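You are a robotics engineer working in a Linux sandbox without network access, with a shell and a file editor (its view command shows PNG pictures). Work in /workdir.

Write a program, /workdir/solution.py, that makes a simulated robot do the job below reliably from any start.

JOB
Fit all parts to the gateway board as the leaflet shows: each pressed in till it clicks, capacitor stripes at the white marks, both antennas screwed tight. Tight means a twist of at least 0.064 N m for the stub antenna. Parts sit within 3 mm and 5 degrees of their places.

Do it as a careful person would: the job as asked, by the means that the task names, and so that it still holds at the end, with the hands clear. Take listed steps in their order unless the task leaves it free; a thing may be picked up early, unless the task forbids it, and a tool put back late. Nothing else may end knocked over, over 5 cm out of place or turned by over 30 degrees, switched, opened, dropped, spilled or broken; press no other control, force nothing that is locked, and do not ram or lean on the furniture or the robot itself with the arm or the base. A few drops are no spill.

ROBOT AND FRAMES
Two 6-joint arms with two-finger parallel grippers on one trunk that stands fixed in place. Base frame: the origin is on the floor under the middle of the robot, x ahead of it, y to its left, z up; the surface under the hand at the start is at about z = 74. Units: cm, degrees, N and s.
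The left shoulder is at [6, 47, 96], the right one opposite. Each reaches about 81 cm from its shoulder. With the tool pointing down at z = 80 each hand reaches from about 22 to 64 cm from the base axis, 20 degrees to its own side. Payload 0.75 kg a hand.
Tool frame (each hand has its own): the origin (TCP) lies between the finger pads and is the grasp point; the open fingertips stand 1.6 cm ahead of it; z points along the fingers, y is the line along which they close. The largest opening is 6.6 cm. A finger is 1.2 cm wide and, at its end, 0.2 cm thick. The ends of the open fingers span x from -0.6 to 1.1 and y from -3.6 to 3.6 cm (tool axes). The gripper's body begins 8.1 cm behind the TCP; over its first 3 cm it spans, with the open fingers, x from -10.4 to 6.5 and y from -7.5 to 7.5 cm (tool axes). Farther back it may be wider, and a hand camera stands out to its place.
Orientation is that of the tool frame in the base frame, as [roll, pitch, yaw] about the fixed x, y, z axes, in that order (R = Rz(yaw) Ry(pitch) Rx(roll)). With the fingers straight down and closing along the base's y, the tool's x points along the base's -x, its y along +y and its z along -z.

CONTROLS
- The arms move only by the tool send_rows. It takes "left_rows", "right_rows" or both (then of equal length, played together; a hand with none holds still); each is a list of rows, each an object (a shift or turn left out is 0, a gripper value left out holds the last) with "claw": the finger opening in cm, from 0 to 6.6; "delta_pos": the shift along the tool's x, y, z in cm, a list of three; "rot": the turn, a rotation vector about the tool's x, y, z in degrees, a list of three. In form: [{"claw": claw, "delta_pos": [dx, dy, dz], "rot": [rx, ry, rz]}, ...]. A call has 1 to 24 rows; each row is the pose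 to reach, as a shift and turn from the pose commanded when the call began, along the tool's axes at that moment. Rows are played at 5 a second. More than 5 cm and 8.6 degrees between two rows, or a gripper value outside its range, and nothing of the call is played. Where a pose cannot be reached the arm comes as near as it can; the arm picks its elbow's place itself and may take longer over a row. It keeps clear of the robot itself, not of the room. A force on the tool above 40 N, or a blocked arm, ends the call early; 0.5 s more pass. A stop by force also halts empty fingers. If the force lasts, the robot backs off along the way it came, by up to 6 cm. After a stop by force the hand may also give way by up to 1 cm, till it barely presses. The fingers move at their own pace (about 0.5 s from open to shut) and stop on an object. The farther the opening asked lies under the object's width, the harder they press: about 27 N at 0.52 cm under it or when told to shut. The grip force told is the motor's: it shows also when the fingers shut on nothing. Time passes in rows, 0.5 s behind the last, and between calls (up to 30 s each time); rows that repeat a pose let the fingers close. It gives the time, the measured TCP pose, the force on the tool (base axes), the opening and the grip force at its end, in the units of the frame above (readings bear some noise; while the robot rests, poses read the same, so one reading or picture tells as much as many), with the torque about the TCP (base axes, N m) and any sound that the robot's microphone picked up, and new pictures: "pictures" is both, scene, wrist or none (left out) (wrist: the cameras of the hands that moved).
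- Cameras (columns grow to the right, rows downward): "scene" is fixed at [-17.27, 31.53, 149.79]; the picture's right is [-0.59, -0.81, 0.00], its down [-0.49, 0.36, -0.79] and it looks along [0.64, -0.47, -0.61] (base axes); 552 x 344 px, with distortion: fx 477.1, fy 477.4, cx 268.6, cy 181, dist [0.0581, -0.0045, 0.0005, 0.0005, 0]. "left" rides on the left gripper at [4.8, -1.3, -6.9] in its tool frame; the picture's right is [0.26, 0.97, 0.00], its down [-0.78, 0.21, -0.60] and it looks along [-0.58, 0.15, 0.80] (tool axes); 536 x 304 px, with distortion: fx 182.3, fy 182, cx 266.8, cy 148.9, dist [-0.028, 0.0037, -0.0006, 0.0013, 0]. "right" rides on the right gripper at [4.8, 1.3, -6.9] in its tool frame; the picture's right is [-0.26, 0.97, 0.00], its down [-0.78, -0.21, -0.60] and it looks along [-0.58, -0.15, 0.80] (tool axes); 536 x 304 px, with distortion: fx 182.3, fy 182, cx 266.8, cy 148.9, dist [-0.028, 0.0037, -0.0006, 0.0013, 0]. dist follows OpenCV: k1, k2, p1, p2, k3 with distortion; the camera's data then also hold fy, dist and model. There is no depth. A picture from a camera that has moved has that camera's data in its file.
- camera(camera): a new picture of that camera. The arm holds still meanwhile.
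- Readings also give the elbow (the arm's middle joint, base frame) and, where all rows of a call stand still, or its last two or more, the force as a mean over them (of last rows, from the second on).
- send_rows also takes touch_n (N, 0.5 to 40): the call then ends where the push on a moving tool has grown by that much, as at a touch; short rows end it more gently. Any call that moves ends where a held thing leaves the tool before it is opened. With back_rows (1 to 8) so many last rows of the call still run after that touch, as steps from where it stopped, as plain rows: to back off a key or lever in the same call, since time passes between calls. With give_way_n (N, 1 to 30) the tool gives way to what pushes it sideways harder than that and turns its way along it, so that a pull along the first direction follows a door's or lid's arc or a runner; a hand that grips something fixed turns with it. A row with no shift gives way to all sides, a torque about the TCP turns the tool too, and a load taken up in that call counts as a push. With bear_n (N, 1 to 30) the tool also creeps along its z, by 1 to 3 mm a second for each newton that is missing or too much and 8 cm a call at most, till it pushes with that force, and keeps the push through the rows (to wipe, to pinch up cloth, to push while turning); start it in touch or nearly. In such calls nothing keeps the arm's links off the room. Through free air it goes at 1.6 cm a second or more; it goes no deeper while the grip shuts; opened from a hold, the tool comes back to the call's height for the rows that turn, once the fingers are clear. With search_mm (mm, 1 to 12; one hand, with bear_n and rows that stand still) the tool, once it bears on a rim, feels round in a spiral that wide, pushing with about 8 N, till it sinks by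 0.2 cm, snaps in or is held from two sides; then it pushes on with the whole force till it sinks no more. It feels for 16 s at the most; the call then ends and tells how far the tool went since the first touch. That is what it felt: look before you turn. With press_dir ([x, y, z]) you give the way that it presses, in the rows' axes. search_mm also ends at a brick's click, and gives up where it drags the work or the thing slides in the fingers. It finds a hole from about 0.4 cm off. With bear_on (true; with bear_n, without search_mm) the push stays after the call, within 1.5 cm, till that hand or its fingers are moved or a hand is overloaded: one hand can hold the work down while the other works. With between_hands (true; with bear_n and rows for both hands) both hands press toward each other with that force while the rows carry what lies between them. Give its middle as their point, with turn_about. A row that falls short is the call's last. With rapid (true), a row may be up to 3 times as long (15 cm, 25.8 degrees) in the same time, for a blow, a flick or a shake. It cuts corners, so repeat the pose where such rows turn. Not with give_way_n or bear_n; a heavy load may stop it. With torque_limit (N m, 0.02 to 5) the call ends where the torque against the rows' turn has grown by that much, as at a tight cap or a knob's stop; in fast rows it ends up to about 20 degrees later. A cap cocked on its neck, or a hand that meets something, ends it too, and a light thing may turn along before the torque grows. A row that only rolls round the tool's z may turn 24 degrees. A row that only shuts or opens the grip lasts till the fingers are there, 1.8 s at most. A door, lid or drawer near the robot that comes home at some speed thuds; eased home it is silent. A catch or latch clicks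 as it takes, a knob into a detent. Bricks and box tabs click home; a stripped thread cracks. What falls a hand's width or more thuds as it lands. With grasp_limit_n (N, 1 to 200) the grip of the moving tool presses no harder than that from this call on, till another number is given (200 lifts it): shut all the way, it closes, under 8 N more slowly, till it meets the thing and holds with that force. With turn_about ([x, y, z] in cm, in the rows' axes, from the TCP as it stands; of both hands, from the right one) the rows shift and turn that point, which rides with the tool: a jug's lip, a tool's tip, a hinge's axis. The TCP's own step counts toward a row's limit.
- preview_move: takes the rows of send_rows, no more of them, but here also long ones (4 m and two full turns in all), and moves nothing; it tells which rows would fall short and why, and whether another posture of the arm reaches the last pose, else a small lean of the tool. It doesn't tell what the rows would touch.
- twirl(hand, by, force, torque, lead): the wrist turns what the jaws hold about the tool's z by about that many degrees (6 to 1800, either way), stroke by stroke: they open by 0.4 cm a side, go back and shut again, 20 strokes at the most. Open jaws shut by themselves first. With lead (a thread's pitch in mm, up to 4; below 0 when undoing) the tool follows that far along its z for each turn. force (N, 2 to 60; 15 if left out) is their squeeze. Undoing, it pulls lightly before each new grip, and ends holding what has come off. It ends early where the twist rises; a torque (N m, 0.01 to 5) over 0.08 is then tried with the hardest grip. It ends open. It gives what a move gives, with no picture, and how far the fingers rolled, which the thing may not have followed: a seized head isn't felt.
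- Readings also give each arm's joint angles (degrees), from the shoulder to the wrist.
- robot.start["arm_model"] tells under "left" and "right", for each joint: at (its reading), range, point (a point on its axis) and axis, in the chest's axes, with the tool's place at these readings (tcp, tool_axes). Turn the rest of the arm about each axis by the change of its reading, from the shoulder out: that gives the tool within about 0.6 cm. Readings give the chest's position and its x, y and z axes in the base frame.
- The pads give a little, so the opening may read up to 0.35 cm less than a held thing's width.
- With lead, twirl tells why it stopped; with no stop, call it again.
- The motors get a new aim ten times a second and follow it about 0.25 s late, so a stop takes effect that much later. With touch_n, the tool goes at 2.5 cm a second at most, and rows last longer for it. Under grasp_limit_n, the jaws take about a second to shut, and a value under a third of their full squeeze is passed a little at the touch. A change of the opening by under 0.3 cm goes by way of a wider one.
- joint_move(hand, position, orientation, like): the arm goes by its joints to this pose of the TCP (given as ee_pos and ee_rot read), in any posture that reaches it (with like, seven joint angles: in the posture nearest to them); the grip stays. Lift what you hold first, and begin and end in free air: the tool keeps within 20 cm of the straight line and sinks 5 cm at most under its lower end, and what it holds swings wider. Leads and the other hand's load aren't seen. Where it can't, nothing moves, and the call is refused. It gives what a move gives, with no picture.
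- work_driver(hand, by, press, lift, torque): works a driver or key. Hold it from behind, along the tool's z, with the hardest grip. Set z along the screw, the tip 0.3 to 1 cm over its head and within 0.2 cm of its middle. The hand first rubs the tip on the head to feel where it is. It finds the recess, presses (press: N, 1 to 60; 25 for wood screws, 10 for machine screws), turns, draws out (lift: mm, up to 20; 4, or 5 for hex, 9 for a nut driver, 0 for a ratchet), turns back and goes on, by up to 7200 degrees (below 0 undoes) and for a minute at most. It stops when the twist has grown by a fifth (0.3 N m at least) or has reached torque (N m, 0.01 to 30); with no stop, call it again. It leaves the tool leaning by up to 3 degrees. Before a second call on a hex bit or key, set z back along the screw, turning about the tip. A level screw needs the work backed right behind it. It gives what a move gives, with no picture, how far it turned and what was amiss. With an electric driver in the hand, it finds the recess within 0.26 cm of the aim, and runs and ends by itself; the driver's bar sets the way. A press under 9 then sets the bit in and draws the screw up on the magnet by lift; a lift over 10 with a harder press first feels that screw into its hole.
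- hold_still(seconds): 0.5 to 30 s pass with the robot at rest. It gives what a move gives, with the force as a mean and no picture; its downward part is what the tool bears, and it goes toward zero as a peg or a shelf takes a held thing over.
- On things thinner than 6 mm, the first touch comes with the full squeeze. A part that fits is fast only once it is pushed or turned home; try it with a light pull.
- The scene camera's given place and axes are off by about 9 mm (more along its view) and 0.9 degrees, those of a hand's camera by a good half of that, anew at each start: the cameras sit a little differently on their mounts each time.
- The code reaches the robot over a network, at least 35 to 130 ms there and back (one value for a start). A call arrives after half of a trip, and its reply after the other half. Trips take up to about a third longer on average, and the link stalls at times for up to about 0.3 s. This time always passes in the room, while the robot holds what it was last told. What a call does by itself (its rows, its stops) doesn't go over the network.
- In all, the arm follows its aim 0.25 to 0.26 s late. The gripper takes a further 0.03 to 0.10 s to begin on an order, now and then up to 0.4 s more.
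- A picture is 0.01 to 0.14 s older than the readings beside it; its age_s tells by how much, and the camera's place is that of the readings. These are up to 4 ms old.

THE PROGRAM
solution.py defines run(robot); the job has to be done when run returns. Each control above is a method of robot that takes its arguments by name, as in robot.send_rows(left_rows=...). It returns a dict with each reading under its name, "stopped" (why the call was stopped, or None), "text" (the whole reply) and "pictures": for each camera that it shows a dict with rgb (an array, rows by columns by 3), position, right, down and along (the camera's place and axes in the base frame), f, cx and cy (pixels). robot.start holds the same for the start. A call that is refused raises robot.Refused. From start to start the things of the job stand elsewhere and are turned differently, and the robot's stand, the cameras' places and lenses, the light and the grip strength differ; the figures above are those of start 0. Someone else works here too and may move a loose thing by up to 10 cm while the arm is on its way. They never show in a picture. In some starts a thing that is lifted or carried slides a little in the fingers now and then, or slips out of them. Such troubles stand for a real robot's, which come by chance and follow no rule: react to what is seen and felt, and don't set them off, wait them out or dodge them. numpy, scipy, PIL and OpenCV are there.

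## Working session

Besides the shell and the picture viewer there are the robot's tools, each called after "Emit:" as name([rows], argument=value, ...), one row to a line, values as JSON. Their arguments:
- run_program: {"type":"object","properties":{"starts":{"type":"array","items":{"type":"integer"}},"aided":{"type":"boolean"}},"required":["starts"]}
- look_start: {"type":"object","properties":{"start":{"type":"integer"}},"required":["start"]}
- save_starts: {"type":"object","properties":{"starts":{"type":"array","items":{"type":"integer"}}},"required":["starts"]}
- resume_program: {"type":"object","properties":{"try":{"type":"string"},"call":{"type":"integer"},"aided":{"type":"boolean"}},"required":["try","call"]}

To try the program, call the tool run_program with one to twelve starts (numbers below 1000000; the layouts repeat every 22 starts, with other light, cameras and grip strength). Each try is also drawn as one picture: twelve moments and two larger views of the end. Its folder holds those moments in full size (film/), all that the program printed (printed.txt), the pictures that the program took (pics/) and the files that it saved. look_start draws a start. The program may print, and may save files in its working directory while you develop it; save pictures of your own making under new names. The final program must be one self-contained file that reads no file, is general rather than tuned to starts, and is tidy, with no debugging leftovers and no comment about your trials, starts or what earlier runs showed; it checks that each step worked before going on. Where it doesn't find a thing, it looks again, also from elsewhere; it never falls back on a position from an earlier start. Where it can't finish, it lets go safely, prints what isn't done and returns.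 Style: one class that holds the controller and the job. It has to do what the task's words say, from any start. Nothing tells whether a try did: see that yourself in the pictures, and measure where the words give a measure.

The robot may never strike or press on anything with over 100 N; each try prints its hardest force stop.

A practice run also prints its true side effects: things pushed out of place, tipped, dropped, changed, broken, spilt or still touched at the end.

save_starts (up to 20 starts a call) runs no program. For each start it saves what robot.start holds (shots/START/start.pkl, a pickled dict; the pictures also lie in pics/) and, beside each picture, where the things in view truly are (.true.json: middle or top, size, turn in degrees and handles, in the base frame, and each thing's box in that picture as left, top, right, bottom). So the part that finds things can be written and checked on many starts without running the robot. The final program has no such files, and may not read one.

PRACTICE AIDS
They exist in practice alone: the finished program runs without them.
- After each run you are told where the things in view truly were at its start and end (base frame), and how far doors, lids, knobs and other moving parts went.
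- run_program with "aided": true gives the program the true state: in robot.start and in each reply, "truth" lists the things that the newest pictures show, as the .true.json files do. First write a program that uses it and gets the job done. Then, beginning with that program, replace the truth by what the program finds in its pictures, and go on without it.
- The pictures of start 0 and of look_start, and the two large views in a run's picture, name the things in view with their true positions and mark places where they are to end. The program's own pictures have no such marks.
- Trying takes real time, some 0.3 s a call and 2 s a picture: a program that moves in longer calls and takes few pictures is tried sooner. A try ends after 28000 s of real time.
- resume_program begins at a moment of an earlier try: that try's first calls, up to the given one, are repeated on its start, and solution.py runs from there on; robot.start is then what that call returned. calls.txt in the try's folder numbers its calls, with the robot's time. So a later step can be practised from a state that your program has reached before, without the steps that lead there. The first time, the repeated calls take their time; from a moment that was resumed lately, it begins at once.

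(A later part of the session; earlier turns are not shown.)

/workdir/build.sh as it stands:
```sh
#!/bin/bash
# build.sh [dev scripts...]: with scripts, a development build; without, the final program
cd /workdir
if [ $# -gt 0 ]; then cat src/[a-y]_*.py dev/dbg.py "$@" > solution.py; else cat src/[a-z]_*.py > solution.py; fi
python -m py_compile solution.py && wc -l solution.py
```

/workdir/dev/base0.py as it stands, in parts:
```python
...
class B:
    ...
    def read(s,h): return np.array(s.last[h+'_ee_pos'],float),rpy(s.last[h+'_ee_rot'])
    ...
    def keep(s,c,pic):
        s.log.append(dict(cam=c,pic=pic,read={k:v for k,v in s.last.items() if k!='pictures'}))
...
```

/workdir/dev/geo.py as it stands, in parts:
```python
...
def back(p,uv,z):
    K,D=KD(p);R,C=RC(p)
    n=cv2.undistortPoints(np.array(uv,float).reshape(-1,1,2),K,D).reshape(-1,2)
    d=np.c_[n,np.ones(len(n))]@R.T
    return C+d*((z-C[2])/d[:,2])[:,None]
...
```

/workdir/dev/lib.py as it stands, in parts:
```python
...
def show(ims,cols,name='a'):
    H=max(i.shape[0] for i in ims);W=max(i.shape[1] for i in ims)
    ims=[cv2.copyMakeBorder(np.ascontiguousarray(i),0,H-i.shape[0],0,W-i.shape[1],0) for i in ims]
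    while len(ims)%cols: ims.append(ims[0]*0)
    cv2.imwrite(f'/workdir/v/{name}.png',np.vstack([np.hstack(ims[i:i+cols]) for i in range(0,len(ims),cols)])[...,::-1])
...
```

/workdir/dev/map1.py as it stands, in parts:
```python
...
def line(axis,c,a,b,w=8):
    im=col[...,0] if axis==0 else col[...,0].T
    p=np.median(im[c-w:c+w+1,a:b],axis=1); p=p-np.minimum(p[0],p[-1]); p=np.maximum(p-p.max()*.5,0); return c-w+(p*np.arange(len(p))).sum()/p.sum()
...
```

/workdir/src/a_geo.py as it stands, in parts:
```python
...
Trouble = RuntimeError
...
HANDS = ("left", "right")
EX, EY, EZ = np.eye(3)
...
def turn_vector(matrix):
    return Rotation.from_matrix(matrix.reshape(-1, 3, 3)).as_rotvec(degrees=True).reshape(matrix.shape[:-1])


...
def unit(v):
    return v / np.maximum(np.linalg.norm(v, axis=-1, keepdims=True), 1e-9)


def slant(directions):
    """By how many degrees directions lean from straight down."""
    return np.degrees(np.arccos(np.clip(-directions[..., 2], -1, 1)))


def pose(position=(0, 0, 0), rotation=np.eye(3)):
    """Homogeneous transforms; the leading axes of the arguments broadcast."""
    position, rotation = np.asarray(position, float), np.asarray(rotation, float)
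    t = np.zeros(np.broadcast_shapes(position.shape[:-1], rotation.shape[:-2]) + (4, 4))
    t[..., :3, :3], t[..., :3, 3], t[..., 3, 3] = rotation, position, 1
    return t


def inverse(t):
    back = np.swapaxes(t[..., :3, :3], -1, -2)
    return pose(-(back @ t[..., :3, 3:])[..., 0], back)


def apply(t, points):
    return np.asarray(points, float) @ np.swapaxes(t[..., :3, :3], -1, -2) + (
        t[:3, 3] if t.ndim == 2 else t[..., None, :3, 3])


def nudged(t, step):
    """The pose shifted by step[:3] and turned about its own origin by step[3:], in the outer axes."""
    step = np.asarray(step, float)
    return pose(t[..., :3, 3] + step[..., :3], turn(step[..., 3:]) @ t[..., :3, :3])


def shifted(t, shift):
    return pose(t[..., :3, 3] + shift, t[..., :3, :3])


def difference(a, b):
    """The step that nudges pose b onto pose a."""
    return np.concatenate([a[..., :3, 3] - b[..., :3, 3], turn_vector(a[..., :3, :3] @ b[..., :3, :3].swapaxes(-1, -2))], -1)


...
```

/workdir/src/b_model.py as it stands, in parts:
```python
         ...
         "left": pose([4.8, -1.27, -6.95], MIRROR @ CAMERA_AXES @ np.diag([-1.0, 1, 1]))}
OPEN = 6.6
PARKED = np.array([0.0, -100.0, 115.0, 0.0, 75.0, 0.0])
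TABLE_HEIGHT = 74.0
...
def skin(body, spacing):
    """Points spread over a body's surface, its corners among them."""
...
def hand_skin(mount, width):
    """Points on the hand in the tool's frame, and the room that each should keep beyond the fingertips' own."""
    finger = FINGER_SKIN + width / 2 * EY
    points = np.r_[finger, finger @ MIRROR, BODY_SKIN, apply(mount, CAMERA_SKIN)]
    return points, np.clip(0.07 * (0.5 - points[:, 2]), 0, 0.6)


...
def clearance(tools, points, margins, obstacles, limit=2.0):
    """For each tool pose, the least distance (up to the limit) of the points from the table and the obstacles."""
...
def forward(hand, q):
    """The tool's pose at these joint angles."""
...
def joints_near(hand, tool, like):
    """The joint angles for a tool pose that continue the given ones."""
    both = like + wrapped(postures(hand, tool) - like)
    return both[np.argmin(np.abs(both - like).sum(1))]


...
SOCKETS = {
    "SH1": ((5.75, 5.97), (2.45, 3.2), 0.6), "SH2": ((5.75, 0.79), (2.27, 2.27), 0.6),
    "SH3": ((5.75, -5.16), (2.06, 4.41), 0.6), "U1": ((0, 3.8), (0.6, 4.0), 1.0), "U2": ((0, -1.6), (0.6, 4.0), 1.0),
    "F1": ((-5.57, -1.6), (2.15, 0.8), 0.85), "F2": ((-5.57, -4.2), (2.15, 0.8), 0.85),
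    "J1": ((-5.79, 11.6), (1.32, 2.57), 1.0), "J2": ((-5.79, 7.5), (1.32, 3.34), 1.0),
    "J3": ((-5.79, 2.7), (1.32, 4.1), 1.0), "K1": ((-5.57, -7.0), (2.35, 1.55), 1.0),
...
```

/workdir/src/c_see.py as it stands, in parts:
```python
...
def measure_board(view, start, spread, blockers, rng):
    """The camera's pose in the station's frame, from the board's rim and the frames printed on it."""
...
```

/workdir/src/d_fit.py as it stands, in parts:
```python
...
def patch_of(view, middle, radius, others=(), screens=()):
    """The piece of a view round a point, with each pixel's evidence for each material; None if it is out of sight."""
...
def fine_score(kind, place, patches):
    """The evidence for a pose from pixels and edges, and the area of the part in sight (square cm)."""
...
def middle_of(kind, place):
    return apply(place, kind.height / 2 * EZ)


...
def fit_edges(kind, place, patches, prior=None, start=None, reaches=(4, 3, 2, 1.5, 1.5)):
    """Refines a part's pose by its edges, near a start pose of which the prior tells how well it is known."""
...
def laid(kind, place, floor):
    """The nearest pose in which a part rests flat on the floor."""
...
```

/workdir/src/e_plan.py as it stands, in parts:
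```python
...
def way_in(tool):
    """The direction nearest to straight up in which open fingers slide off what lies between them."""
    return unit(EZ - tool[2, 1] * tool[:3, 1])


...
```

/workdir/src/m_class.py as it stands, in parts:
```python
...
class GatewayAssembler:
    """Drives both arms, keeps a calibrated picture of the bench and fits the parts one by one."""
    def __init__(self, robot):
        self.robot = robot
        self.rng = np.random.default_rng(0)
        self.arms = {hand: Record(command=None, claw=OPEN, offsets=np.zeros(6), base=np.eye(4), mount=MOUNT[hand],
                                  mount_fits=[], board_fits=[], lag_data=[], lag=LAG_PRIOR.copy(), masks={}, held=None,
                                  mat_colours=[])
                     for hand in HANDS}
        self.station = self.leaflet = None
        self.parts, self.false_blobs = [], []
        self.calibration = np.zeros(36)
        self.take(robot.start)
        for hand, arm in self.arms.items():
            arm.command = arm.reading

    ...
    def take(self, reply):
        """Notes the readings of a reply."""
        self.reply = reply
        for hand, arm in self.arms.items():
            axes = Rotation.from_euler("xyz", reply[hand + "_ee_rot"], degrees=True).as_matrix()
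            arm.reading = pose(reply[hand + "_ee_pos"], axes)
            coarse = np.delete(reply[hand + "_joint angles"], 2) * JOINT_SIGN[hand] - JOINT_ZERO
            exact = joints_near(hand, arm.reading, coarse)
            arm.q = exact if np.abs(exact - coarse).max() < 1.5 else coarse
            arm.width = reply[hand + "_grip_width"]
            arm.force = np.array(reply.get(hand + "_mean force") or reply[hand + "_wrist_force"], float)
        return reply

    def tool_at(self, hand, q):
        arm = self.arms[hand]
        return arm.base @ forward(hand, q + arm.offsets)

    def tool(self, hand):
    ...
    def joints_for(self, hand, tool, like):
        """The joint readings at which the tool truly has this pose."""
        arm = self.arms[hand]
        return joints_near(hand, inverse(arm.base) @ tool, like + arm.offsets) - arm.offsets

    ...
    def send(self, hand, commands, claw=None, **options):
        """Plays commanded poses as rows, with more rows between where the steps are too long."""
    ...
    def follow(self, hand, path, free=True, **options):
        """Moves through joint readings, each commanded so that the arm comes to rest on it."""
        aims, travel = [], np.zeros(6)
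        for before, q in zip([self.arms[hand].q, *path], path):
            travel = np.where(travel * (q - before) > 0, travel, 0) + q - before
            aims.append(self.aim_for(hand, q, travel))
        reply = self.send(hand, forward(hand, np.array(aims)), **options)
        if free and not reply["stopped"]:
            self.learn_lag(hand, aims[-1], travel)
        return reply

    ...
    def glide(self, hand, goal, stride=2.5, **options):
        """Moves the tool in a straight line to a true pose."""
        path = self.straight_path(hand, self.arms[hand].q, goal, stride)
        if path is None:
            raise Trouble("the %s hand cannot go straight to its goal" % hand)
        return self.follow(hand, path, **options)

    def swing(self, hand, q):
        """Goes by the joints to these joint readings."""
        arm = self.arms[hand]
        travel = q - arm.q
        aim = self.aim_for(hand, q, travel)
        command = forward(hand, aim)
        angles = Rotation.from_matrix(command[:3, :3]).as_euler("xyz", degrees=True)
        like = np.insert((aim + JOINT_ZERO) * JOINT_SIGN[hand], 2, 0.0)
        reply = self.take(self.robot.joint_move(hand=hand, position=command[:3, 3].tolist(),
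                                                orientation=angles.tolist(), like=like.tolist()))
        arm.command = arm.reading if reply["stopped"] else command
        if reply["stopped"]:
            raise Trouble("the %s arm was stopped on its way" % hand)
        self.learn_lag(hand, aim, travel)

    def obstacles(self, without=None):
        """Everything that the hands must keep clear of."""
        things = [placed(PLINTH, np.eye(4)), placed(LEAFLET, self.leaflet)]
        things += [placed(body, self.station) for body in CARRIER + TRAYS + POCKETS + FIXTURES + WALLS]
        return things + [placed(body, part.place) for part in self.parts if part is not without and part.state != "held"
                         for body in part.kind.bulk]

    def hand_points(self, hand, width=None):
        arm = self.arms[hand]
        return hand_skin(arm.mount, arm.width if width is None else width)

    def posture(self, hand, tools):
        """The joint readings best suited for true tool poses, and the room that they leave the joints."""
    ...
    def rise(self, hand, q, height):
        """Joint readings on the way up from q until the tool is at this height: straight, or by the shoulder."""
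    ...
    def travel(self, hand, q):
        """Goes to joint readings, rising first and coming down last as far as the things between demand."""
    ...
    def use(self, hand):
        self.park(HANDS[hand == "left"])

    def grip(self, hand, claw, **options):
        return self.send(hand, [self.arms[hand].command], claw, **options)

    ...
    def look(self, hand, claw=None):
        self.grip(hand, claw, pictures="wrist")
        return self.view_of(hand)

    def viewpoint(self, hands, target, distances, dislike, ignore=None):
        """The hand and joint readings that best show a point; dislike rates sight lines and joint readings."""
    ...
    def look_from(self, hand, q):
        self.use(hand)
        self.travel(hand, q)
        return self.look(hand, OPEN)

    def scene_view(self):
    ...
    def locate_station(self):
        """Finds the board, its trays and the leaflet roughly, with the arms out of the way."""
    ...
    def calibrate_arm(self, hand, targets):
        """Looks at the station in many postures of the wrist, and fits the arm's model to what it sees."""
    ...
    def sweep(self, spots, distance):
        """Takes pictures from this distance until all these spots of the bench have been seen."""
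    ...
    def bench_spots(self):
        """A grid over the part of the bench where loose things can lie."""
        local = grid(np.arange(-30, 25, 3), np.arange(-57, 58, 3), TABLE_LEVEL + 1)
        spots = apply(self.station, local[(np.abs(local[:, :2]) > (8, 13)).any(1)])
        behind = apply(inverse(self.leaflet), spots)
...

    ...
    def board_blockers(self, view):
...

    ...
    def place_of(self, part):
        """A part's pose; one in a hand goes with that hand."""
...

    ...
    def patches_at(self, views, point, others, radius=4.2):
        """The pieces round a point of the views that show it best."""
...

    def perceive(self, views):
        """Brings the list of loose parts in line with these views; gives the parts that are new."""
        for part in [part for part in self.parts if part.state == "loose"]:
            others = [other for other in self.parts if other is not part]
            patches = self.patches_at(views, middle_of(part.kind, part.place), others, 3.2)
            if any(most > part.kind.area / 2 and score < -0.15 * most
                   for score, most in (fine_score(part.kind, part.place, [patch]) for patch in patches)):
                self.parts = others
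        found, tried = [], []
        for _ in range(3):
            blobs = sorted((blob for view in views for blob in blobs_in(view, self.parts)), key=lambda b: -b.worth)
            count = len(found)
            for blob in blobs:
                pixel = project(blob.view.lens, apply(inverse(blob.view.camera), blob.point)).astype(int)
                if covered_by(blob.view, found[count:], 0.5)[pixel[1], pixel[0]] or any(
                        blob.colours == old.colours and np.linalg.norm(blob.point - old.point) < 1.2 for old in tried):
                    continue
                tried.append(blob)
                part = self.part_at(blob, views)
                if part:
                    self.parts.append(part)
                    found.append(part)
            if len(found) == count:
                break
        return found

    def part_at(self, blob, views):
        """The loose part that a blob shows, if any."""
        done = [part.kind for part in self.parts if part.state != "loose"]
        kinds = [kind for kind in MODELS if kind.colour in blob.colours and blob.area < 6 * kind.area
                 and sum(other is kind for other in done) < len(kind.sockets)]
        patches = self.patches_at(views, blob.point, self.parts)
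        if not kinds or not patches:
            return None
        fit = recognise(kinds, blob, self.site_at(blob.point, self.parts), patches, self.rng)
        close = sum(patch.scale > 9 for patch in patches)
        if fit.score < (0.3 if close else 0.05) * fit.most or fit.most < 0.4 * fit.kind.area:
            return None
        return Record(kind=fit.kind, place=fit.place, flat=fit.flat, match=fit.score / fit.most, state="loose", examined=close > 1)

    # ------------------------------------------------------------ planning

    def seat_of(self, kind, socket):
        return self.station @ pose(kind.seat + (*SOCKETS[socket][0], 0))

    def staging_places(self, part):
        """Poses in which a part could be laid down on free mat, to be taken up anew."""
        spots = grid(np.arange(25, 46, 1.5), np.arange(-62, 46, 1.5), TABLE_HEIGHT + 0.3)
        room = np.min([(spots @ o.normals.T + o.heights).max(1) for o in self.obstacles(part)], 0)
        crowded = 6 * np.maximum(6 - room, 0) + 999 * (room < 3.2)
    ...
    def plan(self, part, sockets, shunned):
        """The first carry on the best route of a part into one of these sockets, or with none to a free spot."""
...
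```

```bash
cd /workdir; python - <<'E'
p='src/m_class.py'; s=open(p).read()
s=s.replace("mat_colours=[])","mat_colours=[], heading=np.zeros(6), push=np.zeros(6))")
s=s.replace('''        reply = self.send(hand, forward(hand, np.array(aims)), **options)
''','''        reply = self.send(hand, forward(hand, np.array(aims)), **options)
        self.arms[hand].heading, self.arms[hand].push = np.clip(travel / 0.15, -1, 1), np.zeros(6)
''')
s=s.replace('''        arm.command = arm.reading if reply["stopped"] else command
''','''        arm.command = arm.reading if reply["stopped"] else command
        arm.heading, arm.push = np.clip(travel / 0.15, -1, 1), np.zeros(6)
''')
s=s.replace('''    def swing(self, hand, q):''','''    def slopes(self, hand, inner):
        """How a frame that rides on the tool shifts and turns for a degree of each joint."""
        q = self.arms[hand].q
        return difference(self.tool_at(hand, q + 0.01 * np.eye(6)) @ inner, self.tool_at(hand, q) @ inner).T * 100

    def step_joints(self, hand, change, rows=1, **options):
        """Moves the joints on from the present command, taking up the play of those that turn back."""
        arm = self.arms[hand]
        heading = np.where(np.abs(change) > 0.015, np.sign(change), arm.heading)
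        aim = joints_near(hand, arm.command, arm.q) - arm.lag[:, 2] * (heading - arm.heading)
        arm.heading = heading
        return self.send(hand, forward(hand, aim + np.outer(np.arange(1, rows + 1) / rows, change)), **options)

    def creep(self, hand, goal, inner, level=False, **options):
        """A short, exact move of a frame that rides on the tool; the wrist stands in for large joints that would turn back."""
        arm = self.arms[hand]
        change = self.joints_for(hand, goal @ inverse(inner), arm.q) - arm.q
        if np.isnan(change).any():
            raise Trouble("the %s hand cannot reach its goal" % hand)
        still = (np.arange(6) < 3) & (np.abs(change) < np.where(change * arm.heading > 0, 0.08, 0.3) + level)
        slopes = self.slopes(hand, inner) * np.array([1, 1, 0.05 if level else 0.4, 0.02, 0.02, 0.02])[:, None]
        change[~still] += np.linalg.lstsq(slopes[:, ~still], slopes[:, still] @ change[still], rcond=None)[0]
        change[still] = 0
        distance = np.linalg.norm((goal - self.tool(hand) @ inner)[:3, 3])
        return self.step_joints(hand, change, int(distance / 0.7) + 1, **options)

    def line_up(self, hand, goal, inner, tolerance):
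        """Brings a frame that rides on the tool over its goal, at the height that it has."""
        for _ in range(4):
            error = (goal - self.tool(hand) @ inner)[:3, 3]
            if np.linalg.norm(error[:2]) < tolerance:
                break
            self.creep(hand, shifted(goal, -error[2] * EZ), inner, level=np.linalg.norm(error[:2]) < 0.3)

    def bear(self, hand, inner, force, rows=2):
        """Presses with a frame that rides on the tool: each joint is wound up by what the force asks of it."""
        arm = self.arms[hand]
        push = np.degrees(np.degrees(force @ self.slopes(hand, inner)[:3]) / 100 / JOINT_STIFFNESS)
        aim = joints_near(hand, arm.command, arm.q) + np.outer(np.arange(1, rows + 1) / rows, push - arm.push)
        arm.push = push
        return self.send(hand, forward(hand, aim))

    def swing(self, hand, q):''')
s=s.replace('''        arm = self.arms[hand]
        return hand_skin(arm.mount, arm.width if width is None else width)
''','''        """Points on a hand and on what it holds, and the room that each should keep."""
        arm = self.arms[hand]
        points, margins = hand_skin(arm.mount, arm.width if width is None else width)
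        load = apply(arm.held.in_hand, skin(arm.held.kind.hull, 0.8)) if arm.held else np.zeros((0, 3))
        return np.r_[points, load], np.r_[margins, np.zeros(len(load))]
''')
s=s.replace('''        self.reply = reply
''','''        self.reply = reply
        self.sounds += [line for line in reply.get("text", "").splitlines() if line.startswith("heard")]
''')
s=s.replace("self.parts, self.false_blobs = [], []","self.parts, self.sounds, self.vacated = [], [], []")
s=s.replace('''        return self.look(hand, OPEN)
''','''        return self.look(hand, OPEN)
''')
s=s.replace('''            others = [other for other in self.parts if other is not part]
            patches = self.patches_at(views, middle_of(part.kind, part.place), others, 3.2)
            if any(most > part.kind.area / 2 and score < -0.15 * most
                   for score, most in (fine_score(part.kind, part.place, [patch]) for patch in patches)):
                self.parts = others
''','''            if self.is_gone(part, views):
                self.parts = self.others(part)
                self.vacated.append(middle_of(part.kind, part.place))
''')
s=s.replace('''    def perceive(self, views):''','''    def others(self, part):
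        return [other for other in self.parts if other is not part]

    def is_gone(self, part, views):
        """Whether one of these views shows that a part is not where it was."""
        patches = self.patches_at(views, middle_of(part.kind, part.place), self.others(part), 3.2)
        return any(most > part.kind.area / 2 and score < -0.15 * most
                   for score, most in (fine_score(part.kind, part.place, [patch]) for patch in patches))

    def perceive(self, views):''')
s=s.replace('state="loose", examined=close > 1)','state="loose",\n                      examined=close > 1, shunned=[])')
s=s.replace('''    # ------------------------------------------------------------ planning
''','''    def examine(self, part):
        """Looks at a part closely from two sides and recognises it and its neighbours anew."""
        middle, views, hands = middle_of(part.kind, part.place), [], HANDS
        telling = part.place[:3, 2] if abs(part.place[2, 2]) < 0.7 else -part.place[:3, 0]

        def dislike(sights, q):
            if not views:
                return 0.5 * np.abs(slant(sights) - 30) + 8 * sights @ telling
            apart = np.degrees(np.arccos(np.clip(sights @ unit(middle - views[0].camera[:3, 3]), -1, 1)))
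            return np.maximum(slant(sights) - 45, 0) - np.minimum(apart, 50)

        while len(views) < 2:
            hand, q = self.viewpoint(hands, middle, (12.5, 14, 16, 19), dislike, part)
            views, hands = views + [self.look_from(hand, q)], [hand]
            if self.is_gone(part, views[-1:]):
                return self.perceive(views[-1:])
        self.parts = [other for other in self.others(part) if other.state != "loose" or other.examined
                      or np.linalg.norm(middle_of(other.kind, other.place) - middle) > 5]
        return self.perceive(views)

    # ------------------------------------------------------------ planning
''')
s+='''
    # ------------------------------------------------------------ handling a part

    def go_over(self, hand, tool, height):
        """Travels to a true pose that much short of this one, and comes down the last stretch straight."""
        q, room = self.posture(hand, shifted(tool, np.outer([height + 1.5, height], way_in(tool))))
        if room[1] < 0:
            raise Trouble("the %s hand cannot get there" % hand)
        self.travel(hand, self.rise(hand, q[1], self.tool_at(hand, q[1])[2, 3] + 1.5)[-1])
        self.follow(hand, q[1:])

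    def pick(self, part, carry):
        """Takes a loose part up; tells whether it is in the hand."""
        hand, kind, arm = carry.hand, part.kind, self.arms[carry.hand]
        self.use(hand)
        over = shifted(part.place @ carry.hold, 2.5 * way_in(part.place @ carry.hold))
        roomy = clearance(over[None], *self.hand_points(hand, OPEN), self.obstacles(), 0.5)[0] >= 0.5
        if not roomy:
            self.grip(hand, carry.opening)
        self.go_over(hand, part.place @ carry.hold, 2.5)
        view = self.look(hand, OPEN if roomy else carry.opening)
        if self.is_gone(part, [view]):
            self.perceive([view])
            return False
        patches = self.patches_at([view], middle_of(kind, part.place), self.others(part), 3.2)
        if patches:
            prior = np.diag(1 / np.square([0.2, 0.2, 0.05, 0.7, 0.7, 4]))
            part.place = fit_edges(kind, part.place, patches, prior)[0]
        tool, tip = part.place @ carry.hold, pose(FINGERTIP)
        self.grip(hand, carry.opening)
        self.creep(hand, shifted(tool, 1.0 * way_in(tool)) @ tip, tip)
        self.line_up(hand, shifted(tool, 1.0 * way_in(tool)) @ tip, tip, 0.05)
        self.creep(hand, tool @ tip, tip)
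        if abs(self.tool(hand)[2, 3] - tool[2, 3]) > 0.06:
            self.creep(hand, tool @ tip, tip)
        self.line_up(hand, tool @ tip, tip, 0.06)
        before = inverse(self.tool(hand)) @ part.place
        self.grip(hand, carry.width - 1)
        if not -0.4 < arm.width - carry.width < 0.2:
            self.let_go(hand, carry.opening)
            part.examined = False
            return False
        part.state, arm.held, part.in_hand = "held", part, self.centred(part, before, carry)
        self.glide(hand, shifted(self.tool(hand), 3.5 * way_in(tool)), 1.5)
        self.refit_held(hand, self.look(hand))
        return True

    def centred(self, part, in_hand, carry):
        """A part's pose in the hand once the fingers have squared it up."""
        closing = in_hand[:3, :3] @ carry.hold[:3, 1]
        if part.kind.cylinder:
            closing = unit(EY - in_hand[1, 2] * in_hand[:3, 2])
        middle = pose(part.kind.bulk[0].vertices.mean(0))
        squaring = np.degrees(np.cross(closing, EY))
        return nudged(in_hand @ middle, np.r_[-(in_hand @ middle)[1, 3] * EY, squaring]) @ inverse(middle)

    def refit_held(self, hand, view):
        """Measures anew how a part sits in the hand."""
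        part = self.arms[hand].held
        place, axes = view.tool @ part.in_hand, np.kron(np.eye(2), view.tool[:3, :3])
        prior = axes @ np.diag(1 / np.square([0.1, 0.05, 0.1, 0.7, 2.0, 0.7])) @ axes.T
        patch = patch_of(view, middle_of(part.kind, place), 3.2)
        part.place = fit_edges(part.kind, place, [patch], prior)[0]
        part.in_hand = inverse(view.tool) @ part.place

    def let_go(self, hand, opening):
        """Opens the fingers where they are and draws them up."""
        arm = self.arms[hand]
        self.grip(hand, opening)
        arm.held = None
        self.glide(hand, shifted(self.tool(hand), 3.5 * way_in(self.tool(hand))), 1.5)

    def lay_down(self, part, carry):
        """Sets the held part down on the mat."""
        hand, kind = carry.hand, part.kind
        self.go_over(hand, carry.goal @ inverse(part.in_hand), 1.5)
        self.creep(hand, shifted(carry.goal, 0.6 * EZ), part.in_hand)
        self.creep(hand, carry.goal, part.in_hand)
        part.place = laid(kind, self.place_of(part), TABLE_HEIGHT)
        part.state, part.flat, part.examined, part.shunned = "loose", True, False, []
        self.let_go(hand, carry.release)

    def sight_socket(self, part, carry):
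        """Takes a picture over the board; gives the seat's pose as the arm's model has it there."""
        view = self.look(carry.hand)
        self.refit_held(carry.hand, view)
        fit = measure_board(view, inverse(self.station) @ view.camera, (0.15,) * 3 + (0.3,) * 3, self.board_blockers(view), self.rng)
        return view.camera @ inverse(fit.camera) @ inverse(self.station) @ carry.goal

    def insert(self, part, carry):
        """Presses the held part into its socket."""
        hand, depth = carry.hand, SOCKETS[carry.socket][2] - part.kind.seat[2]
        self.go_over(hand, shifted(carry.goal, depth * EZ) @ inverse(part.in_hand), 1.2)
        seat = self.sight_socket(part, carry)
        self.creep(hand, shifted(seat, (depth + 0.35) * EZ), part.in_hand)
        seat = self.sight_socket(part, carry)
        self.line_up(hand, seat, part.in_hand, 0.025)
        self.sounds.clear()

        def height():
            return (self.place_of(part) - seat)[2, 3]

        self.creep(hand, shifted(seat, (depth - 0.3) * EZ), part.in_hand)
        if height() < depth - 0.15:
            self.creep(hand, seat, part.in_hand)
        for force in (5, 10, 15, 20, 26):
            if any("snap" in sound for sound in self.sounds):
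                break
            self.bear(hand, part.in_hand, -force * EZ)
        self.bear(hand, part.in_hand, 0 * EZ)
        part.state, part.place, part.socket = "seated", carry.goal, carry.socket
        self.let_go(hand, carry.release)
        self.look(hand, OPEN)
'''
open(p,'w').write(s)
p='src/b_model.py'; s=open(p).read()
s=s.replace("OPEN = 6.6\n","JOINT_STIFFNESS = np.array([200, 230, 200, 100, 110, 30])  # N m per radian\nOPEN = 6.6\n")
open(p,'w').write(s)
E
cat > dev/dbg.py <<'E'
# ---- development harness
import pickle,time,sys,traceback,io,os
np.set_printoptions(precision=2,suppress=True,linewidth=200)
LOGF=open('log.txt','w'); VIEWS=[]; CALLS=[]; T0=time.time(); BASE=[0]
def log(*a): print(*a,file=LOGF,flush=True)
def extra(text): return ' | '.join(l for l in text.split('\n') if not l.startswith(('left_','right_','chest','clock','left joints','right joints','truth')))[:300]
class Spy:
    def __init__(s,r): s._r=r; s.start=r.start; s.Refused=r.Refused; s.truth=r.start.get('truth')
    def __getattr__(s,name):
        f=getattr(s._r,name)
        def g(**k):
            r=f(**k)
            if r.get('truth'): s.truth=r['truth']
            CALLS.append((name,k,{a:b for a,b in r.items() if a not in('pictures','truth')}))
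            return r
        return g
class Pk(pickle.Pickler):
    def persistent_id(s,o): return o.name if isinstance(o,Record) and any(o is k for k in MODELS) else None
class Up(pickle.Unpickler):
    def persistent_load(s,n): return [k for k in MODELS if k.name==n][0]
def dumps(o): b=io.BytesIO(); Pk(b).dump(o); return b.getvalue()
def state(s):
    d={k:v for k,v in vars(s).items() if k not in('robot','reply') and not callable(v)}
    d['arms']={h:Record(**{**vars(a),'masks':{}}) for h,a in s.arms.items()}; return d
def ncall(): return len(CALLS)+BASE[0]
def checkpoint(s,note=''):
    os.makedirs('st',exist_ok=True); open(f'st/{ncall()}.pkl','wb').write(dumps(state(s))); log('CHECKPOINT',ncall(),note,'cpu',round(time.process_time()))
def restore(s,path):
    vars(s).update(Up(open(path,'rb')).load()); BASE[0]=int(os.path.basename(path)[:-4]); s.take(s.robot.start)
def rel(s,T): return inverse(s.station)@T
def hook(A):
    take=A.take; vo=A.view_of
    def t(s,r):
        take(s,r)
        if CALLS:
            n,k,_=CALLS[-1]; h=k.get('hand') or ('left' if 'left_rows' in k else 'right'); a=s.arms[h]; T=s.tool(h)
            if a.held: T=T@a.held.in_hand
            if s.station is not None: T=inverse(s.station)@T
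            o={x:y for x,y in k.items() if x not in('hand','left_rows','right_rows','position','orientation','like')}
            fr=sys._getframe(1); who=[]
            while fr and len(who)<4:
                if fr.f_code.co_name not in('send','t','w','follow','step_joints'): who.append(fr.f_code.co_name)
                fr=fr.f_back
            log(f"  #{ncall()} t{r['clock']} {who[0]}/{who[1] if len(who)>1 else ''} {h[0]}{'*' if a.held else ''}",T[:3,3],'rv' if a.held else 'z',turn_vector(T[:3,:3]).round(1) if a.held else T[:3,2],'F',a.force.round(0),'w',a.width,r[h+'_finger_force'],o or '',extra(r['text']))
        return r
    def v(s,h):
        w=vo(s,h); a=s.arms[h]; VIEWS.append(dict(n=ncall(),hand=h,rgb=cv2.imencode('.png',w.rgb.astype(np.uint8))[1].tobytes(),tool=w.tool,camera=w.camera,lens=w.lens,q=w.q,width=w.width,truth=s.reply.get('truth'),tag=sys._getframe(2).f_code.co_name+'/'+sys._getframe(3).f_code.co_name,gains=w.gains,station=s.station,leaflet=s.leaflet,mount=a.mount,parts=dumps(s.parts)))
        if len(VIEWS)%50==0: flush_views()
        return w
    A.take=t; A.view_of=v
    def wrap(name,show):
        f=getattr(A,name,None)
        if f is None: return
        def w(s,*a,**k):
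            t0=time.process_time(); r=f(s,*a,**k); log(name.upper(),show(s,r,*a),'(%.1fs)'%(time.process_time()-t0)); return r
        setattr(A,name,w)
    pd=lambda s,p:f"{p.kind.name} {middle_of(p.kind,p.place).round(1)} up{p.place[2,:3]} m{p.match:.2f}{' ex' if p.examined else ''}{'' if p.flat else ' lean'}"
    wrap('perceive',lambda s,r,*a:'; '.join(pd(s,p) for p in r))
    wrap('plan',lambda s,c,p,*a:pd(s,p)+(' NONE' if c is None else f" -> {c.hand} {c.socket} more{c.more} slant {slant((p.place@c.hold)[:3,2]):.0f}>{slant((c.goal@c.hold)[:3,2]):.0f} w{c.width:.2f}+{c.opening-c.width:.1f} tip{apply(c.hold,FINGERTIP)} y{c.hold[:3,1]} camup {(p.place@c.hold)[2,0]:.1f}>{(c.goal@c.hold)[2,0]:.1f}"))
    wrap('sight_socket',lambda s,r,p,c:f"seat {rel(s,r)[:3,3]} fix {difference(r,c.goal)} part-seat {difference(s.place_of(p),r)}")
    rh=A.refit_held
    def refit(s,h,view,*a,**k):
        p=s.arms[h].held; b=p.in_hand; r=rh(s,h,view,*a,**k); L=pose(p.kind.height/2*EZ); log('REFIT',difference(p.in_hand@L,b@L),r if r is not None else ''); return r
    A.refit_held=refit
hook(GatewayAssembler)
def flush_views():
    i=(len(VIEWS)-1)//50; pickle.dump(VIEWS[i*50:],open(f'views{i:02d}.pkl','wb'))
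    if len(VIEWS)%50==0:
        for d in VIEWS: d.clear()
def dump(s):
    if len(VIEWS)%50: flush_views()
    pickle.dump(CALLS,open('calls.pkl','wb')); checkpoint(s,'end')
    log('real',time.time()-T0,'cpu',time.process_time())
E
cat > dev/x5.py <<'E'
def prepare(s):
    s.locate_station()
    s.calibrate_arm('right',[(0,0,1.5),(0,-3,1.5),(0,4,1.5),(0,-8,1.5),(-3,8,1.5),(3,-3,1.5),(-3,0,1.5),(3,8,1.5)])
    s.calibrate_arm('left',[(0,14,1),(0,12,1),(0,10,1),(0,14,1),(2,20,0),(2,30,0)])
    s.perceive(s.sweep(s.bench_spots(),28))
def work(s,steps):
    for step in steps:
        for i in range(14):
            checkpoint(s,step[0].name)
            used=[p.socket for p in s.parts if p.state=='seated']; free=lambda k:[x for x in k.sockets if x not in used]
            want=[k for k in step if free(k)]
            if not want: break
            loose=[p for p in s.parts if p.state=='loose' and not getattr(p,'skip',0)]
            c=[p for p in loose if any(p.kind is k for k in want)] or [p for p in loose if not p.examined and p.kind.colour in [k.colour for k in want]]
            if not c:
                if not s.vacated: log('MISSING',[k.name for k in want]); break
                v=s.vacated.pop(); b=s.bench_spots(); s.perceive(s.sweep(b[np.linalg.norm(b-v,axis=1)<12],22)); continue
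            p=max(c,key=lambda p:p.examined)
            try:
                if not p.examined: s.examine(p); continue
                cy=s.plan(p,free(p.kind)[:1],[])
                if cy is None: p.skip=1; continue
                if s.pick(p,cy): (s.insert if cy.socket else s.lay_down)(p,cy)
            except Trouble as e:
                log('TROUBLE',e); p.skip=1
                if p.state=='held': raise
def run(robot):
    s=GatewayAssembler(Spy(robot))
    try: prepare(s); work(s,STEPS[:-1])
    except Exception: log(traceback.format_exc())
    dump(s)
E
./build.sh dev/x5.py
```

```text
2039 solution.py
```

Emit:
run_program(starts=[1,9], aided=true)

```text
start 1: the program ran to its end; ended at 498 s after 354 calls; force stops 0; side effects: gate sink is still touched; picture: runs/014_start1/film.png
truly, at the start (base frame, cm): medium shield can middle [49.6, 20.3, 74.6], turned -151.0 degrees; small shield can middle [44.0, -75.7, 75.0], turned 128.0 degrees; long shield can middle [60.8, 3.9, 74.9], turned 37.0 degrees; heat sink middle [67.7, -52.5, 75.0], turned -16.0 degrees; heat sink middle [49.5, 3.3, 75.5], turned -75.0 degrees; blade fuse middle [30.9, -31.5, 74.2], turned 113.0 degrees; blade fuse middle [35.8, -38.5, 74.2], turned -142.0 degrees; three-way terminal plug middle [33.3, -64.0, 75.2], turned -55.0 degrees; four-way terminal plug middle [55.7, 18.9, 75.2], turned -78.0 degrees; five-way terminal plug middle [63.0, -42.1, 75.2], turned -118.0 degrees; plug-in relay middle [53.7, -3.9, 76.2], turned 158.0 degrees; plug-in relay middle [46.7, -47.5, 75.2], turned 90.0 degrees; plug-in relay middle [62.1, -6.4, 75.7], turned -148.0 degrees; capacitor middle [51.3, -52.6, 76.2], turned 26.0 degrees; capacitor middle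 [30.6, -51.6, 75.1], turned 127.0 degrees; radio card middle [50.7, -59.5, 75.1], turned -103.0 degrees
truly, at the end (base frame, cm): medium shield can middle [53.8, -24.0, 77.2], turned -91.0 degrees; small shield can middle [53.8, -29.2, 77.2], turned -90.0 degrees; long shield can middle [53.8, -35.2, 77.2], turned 90.0 degrees; heat sink middle [48.0, -26.2, 77.9], turned 90.0 degrees; heat sink middle [49.5, 3.3, 86.4], turned -75.0 degrees; blade fuse middle [35.8, -38.5, 74.2], turned -142.0 degrees; three-way terminal plug middle [33.3, -64.0, 75.2], turned -55.0 degrees; four-way terminal plug middle [55.7, 18.9, 75.2], turned -78.0 degrees; five-way terminal plug middle [63.0, -42.1, 75.2], turned -118.0 degrees; plug-in relay middle [53.7, -3.9, 76.2], turned 158.0 degrees; plug-in relay middle [46.7, -47.5, 75.2], turned 90.0 degrees; plug-in relay middle [62.1, -6.4, 75.7], turned -148.0 degrees; capacitor middle [51.3, -52.6, 76.2], turned 26.0 degrees; capacitor middle [30.6, -51.6, 75.1], turned 127.0 degrees; radio card middle [50.7, -59.5, 75.1], turned -103.0 degrees; radio card middle [26.7, 1.4, 74.6], turned -70.0 degrees

start 9: the program ran to its end; ended at 79 s after 42 calls; force stops 0; side effects: none; picture: runs/014_start9/film.png
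truly, at the start (base frame, cm): medium shield can middle [34.1, 17.4, 74.6], turned 127.0 degrees; small shield can middle [29.5, -60.9, 74.6], turned 38.0 degrees; long shield can middle [64.3, -24.9, 74.6], turned 66.0 degrees; heat sink middle [65.0, -37.6, 75.0], turned 2.0 degrees; heat sink middle [52.7, 18.6, 75.5], turned 87.0 degrees; blade fuse middle [62.1, -17.7, 74.2], turned -81.0 degrees; blade fuse middle [25.9, -17.7, 74.2], turned -78.0 degrees; three-way terminal plug middle [33.8, -25.0, 75.2], turned 34.0 degrees; four-way terminal plug middle [52.3, -1.8, 75.7], turned -30.0 degrees; five-way terminal plug middle [30.9, -42.7, 75.2], turned 28.0 degrees; plug-in relay middle [37.2, -1.1, 75.2], turned -67.0 degrees; plug-in relay middle [75.4, -48.0, 75.7], turned 8.0 degrees; plug-in relay middle [33.8, -1.8, 75.7], turned -79.0 degrees; capacitor middle [58.8, -40.6, 75.1], turned 166.0 degrees; capacitor middle [27.9, -29.7, 75.1], turned 62.0 degrees; radio card middle [52.8, -55.8, 75.1], turned -123.0 degrees
truly, at the end (base frame, cm): medium shield can middle [34.1, 17.4, 74.6], turned 127.0 degrees; small shield can middle [29.5, -60.9, 74.6], turned 38.0 degrees; long shield can middle [64.3, -24.9, 74.6], turned 66.0 degrees; heat sink middle [65.0, -37.6, 75.0], turned 2.0 degrees; heat sink middle [52.7, 18.6, 75.5], turned 87.0 degrees; blade fuse middle [62.1, -17.7, 74.2], turned -81.0 degrees; blade fuse middle [25.9, -17.7, 74.2], turned -78.0 degrees; three-way terminal plug middle [33.8, -25.0, 75.2], turned 34.0 degrees; four-way terminal plug middle [52.3, -1.8, 75.7], turned -30.0 degrees; five-way terminal plug middle [30.9, -42.7, 75.2], turned 28.0 degrees; plug-in relay middle [37.2, -1.1, 75.2], turned -67.0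 degrees; plug-in relay middle [33.8, -1.8, 75.7], turned -79.0 degrees; capacitor middle [27.9, -29.7, 75.1], turned 62.0 degrees; radio card middle [33.6, -18.7, 74.6], turned 180.0 degrees; stub antenna middle [43.5, -3.7, 77.4], turned -90.0 degrees; stub antenna middle [43.5, -59.9, 77.4], turned -90.0 degrees
```

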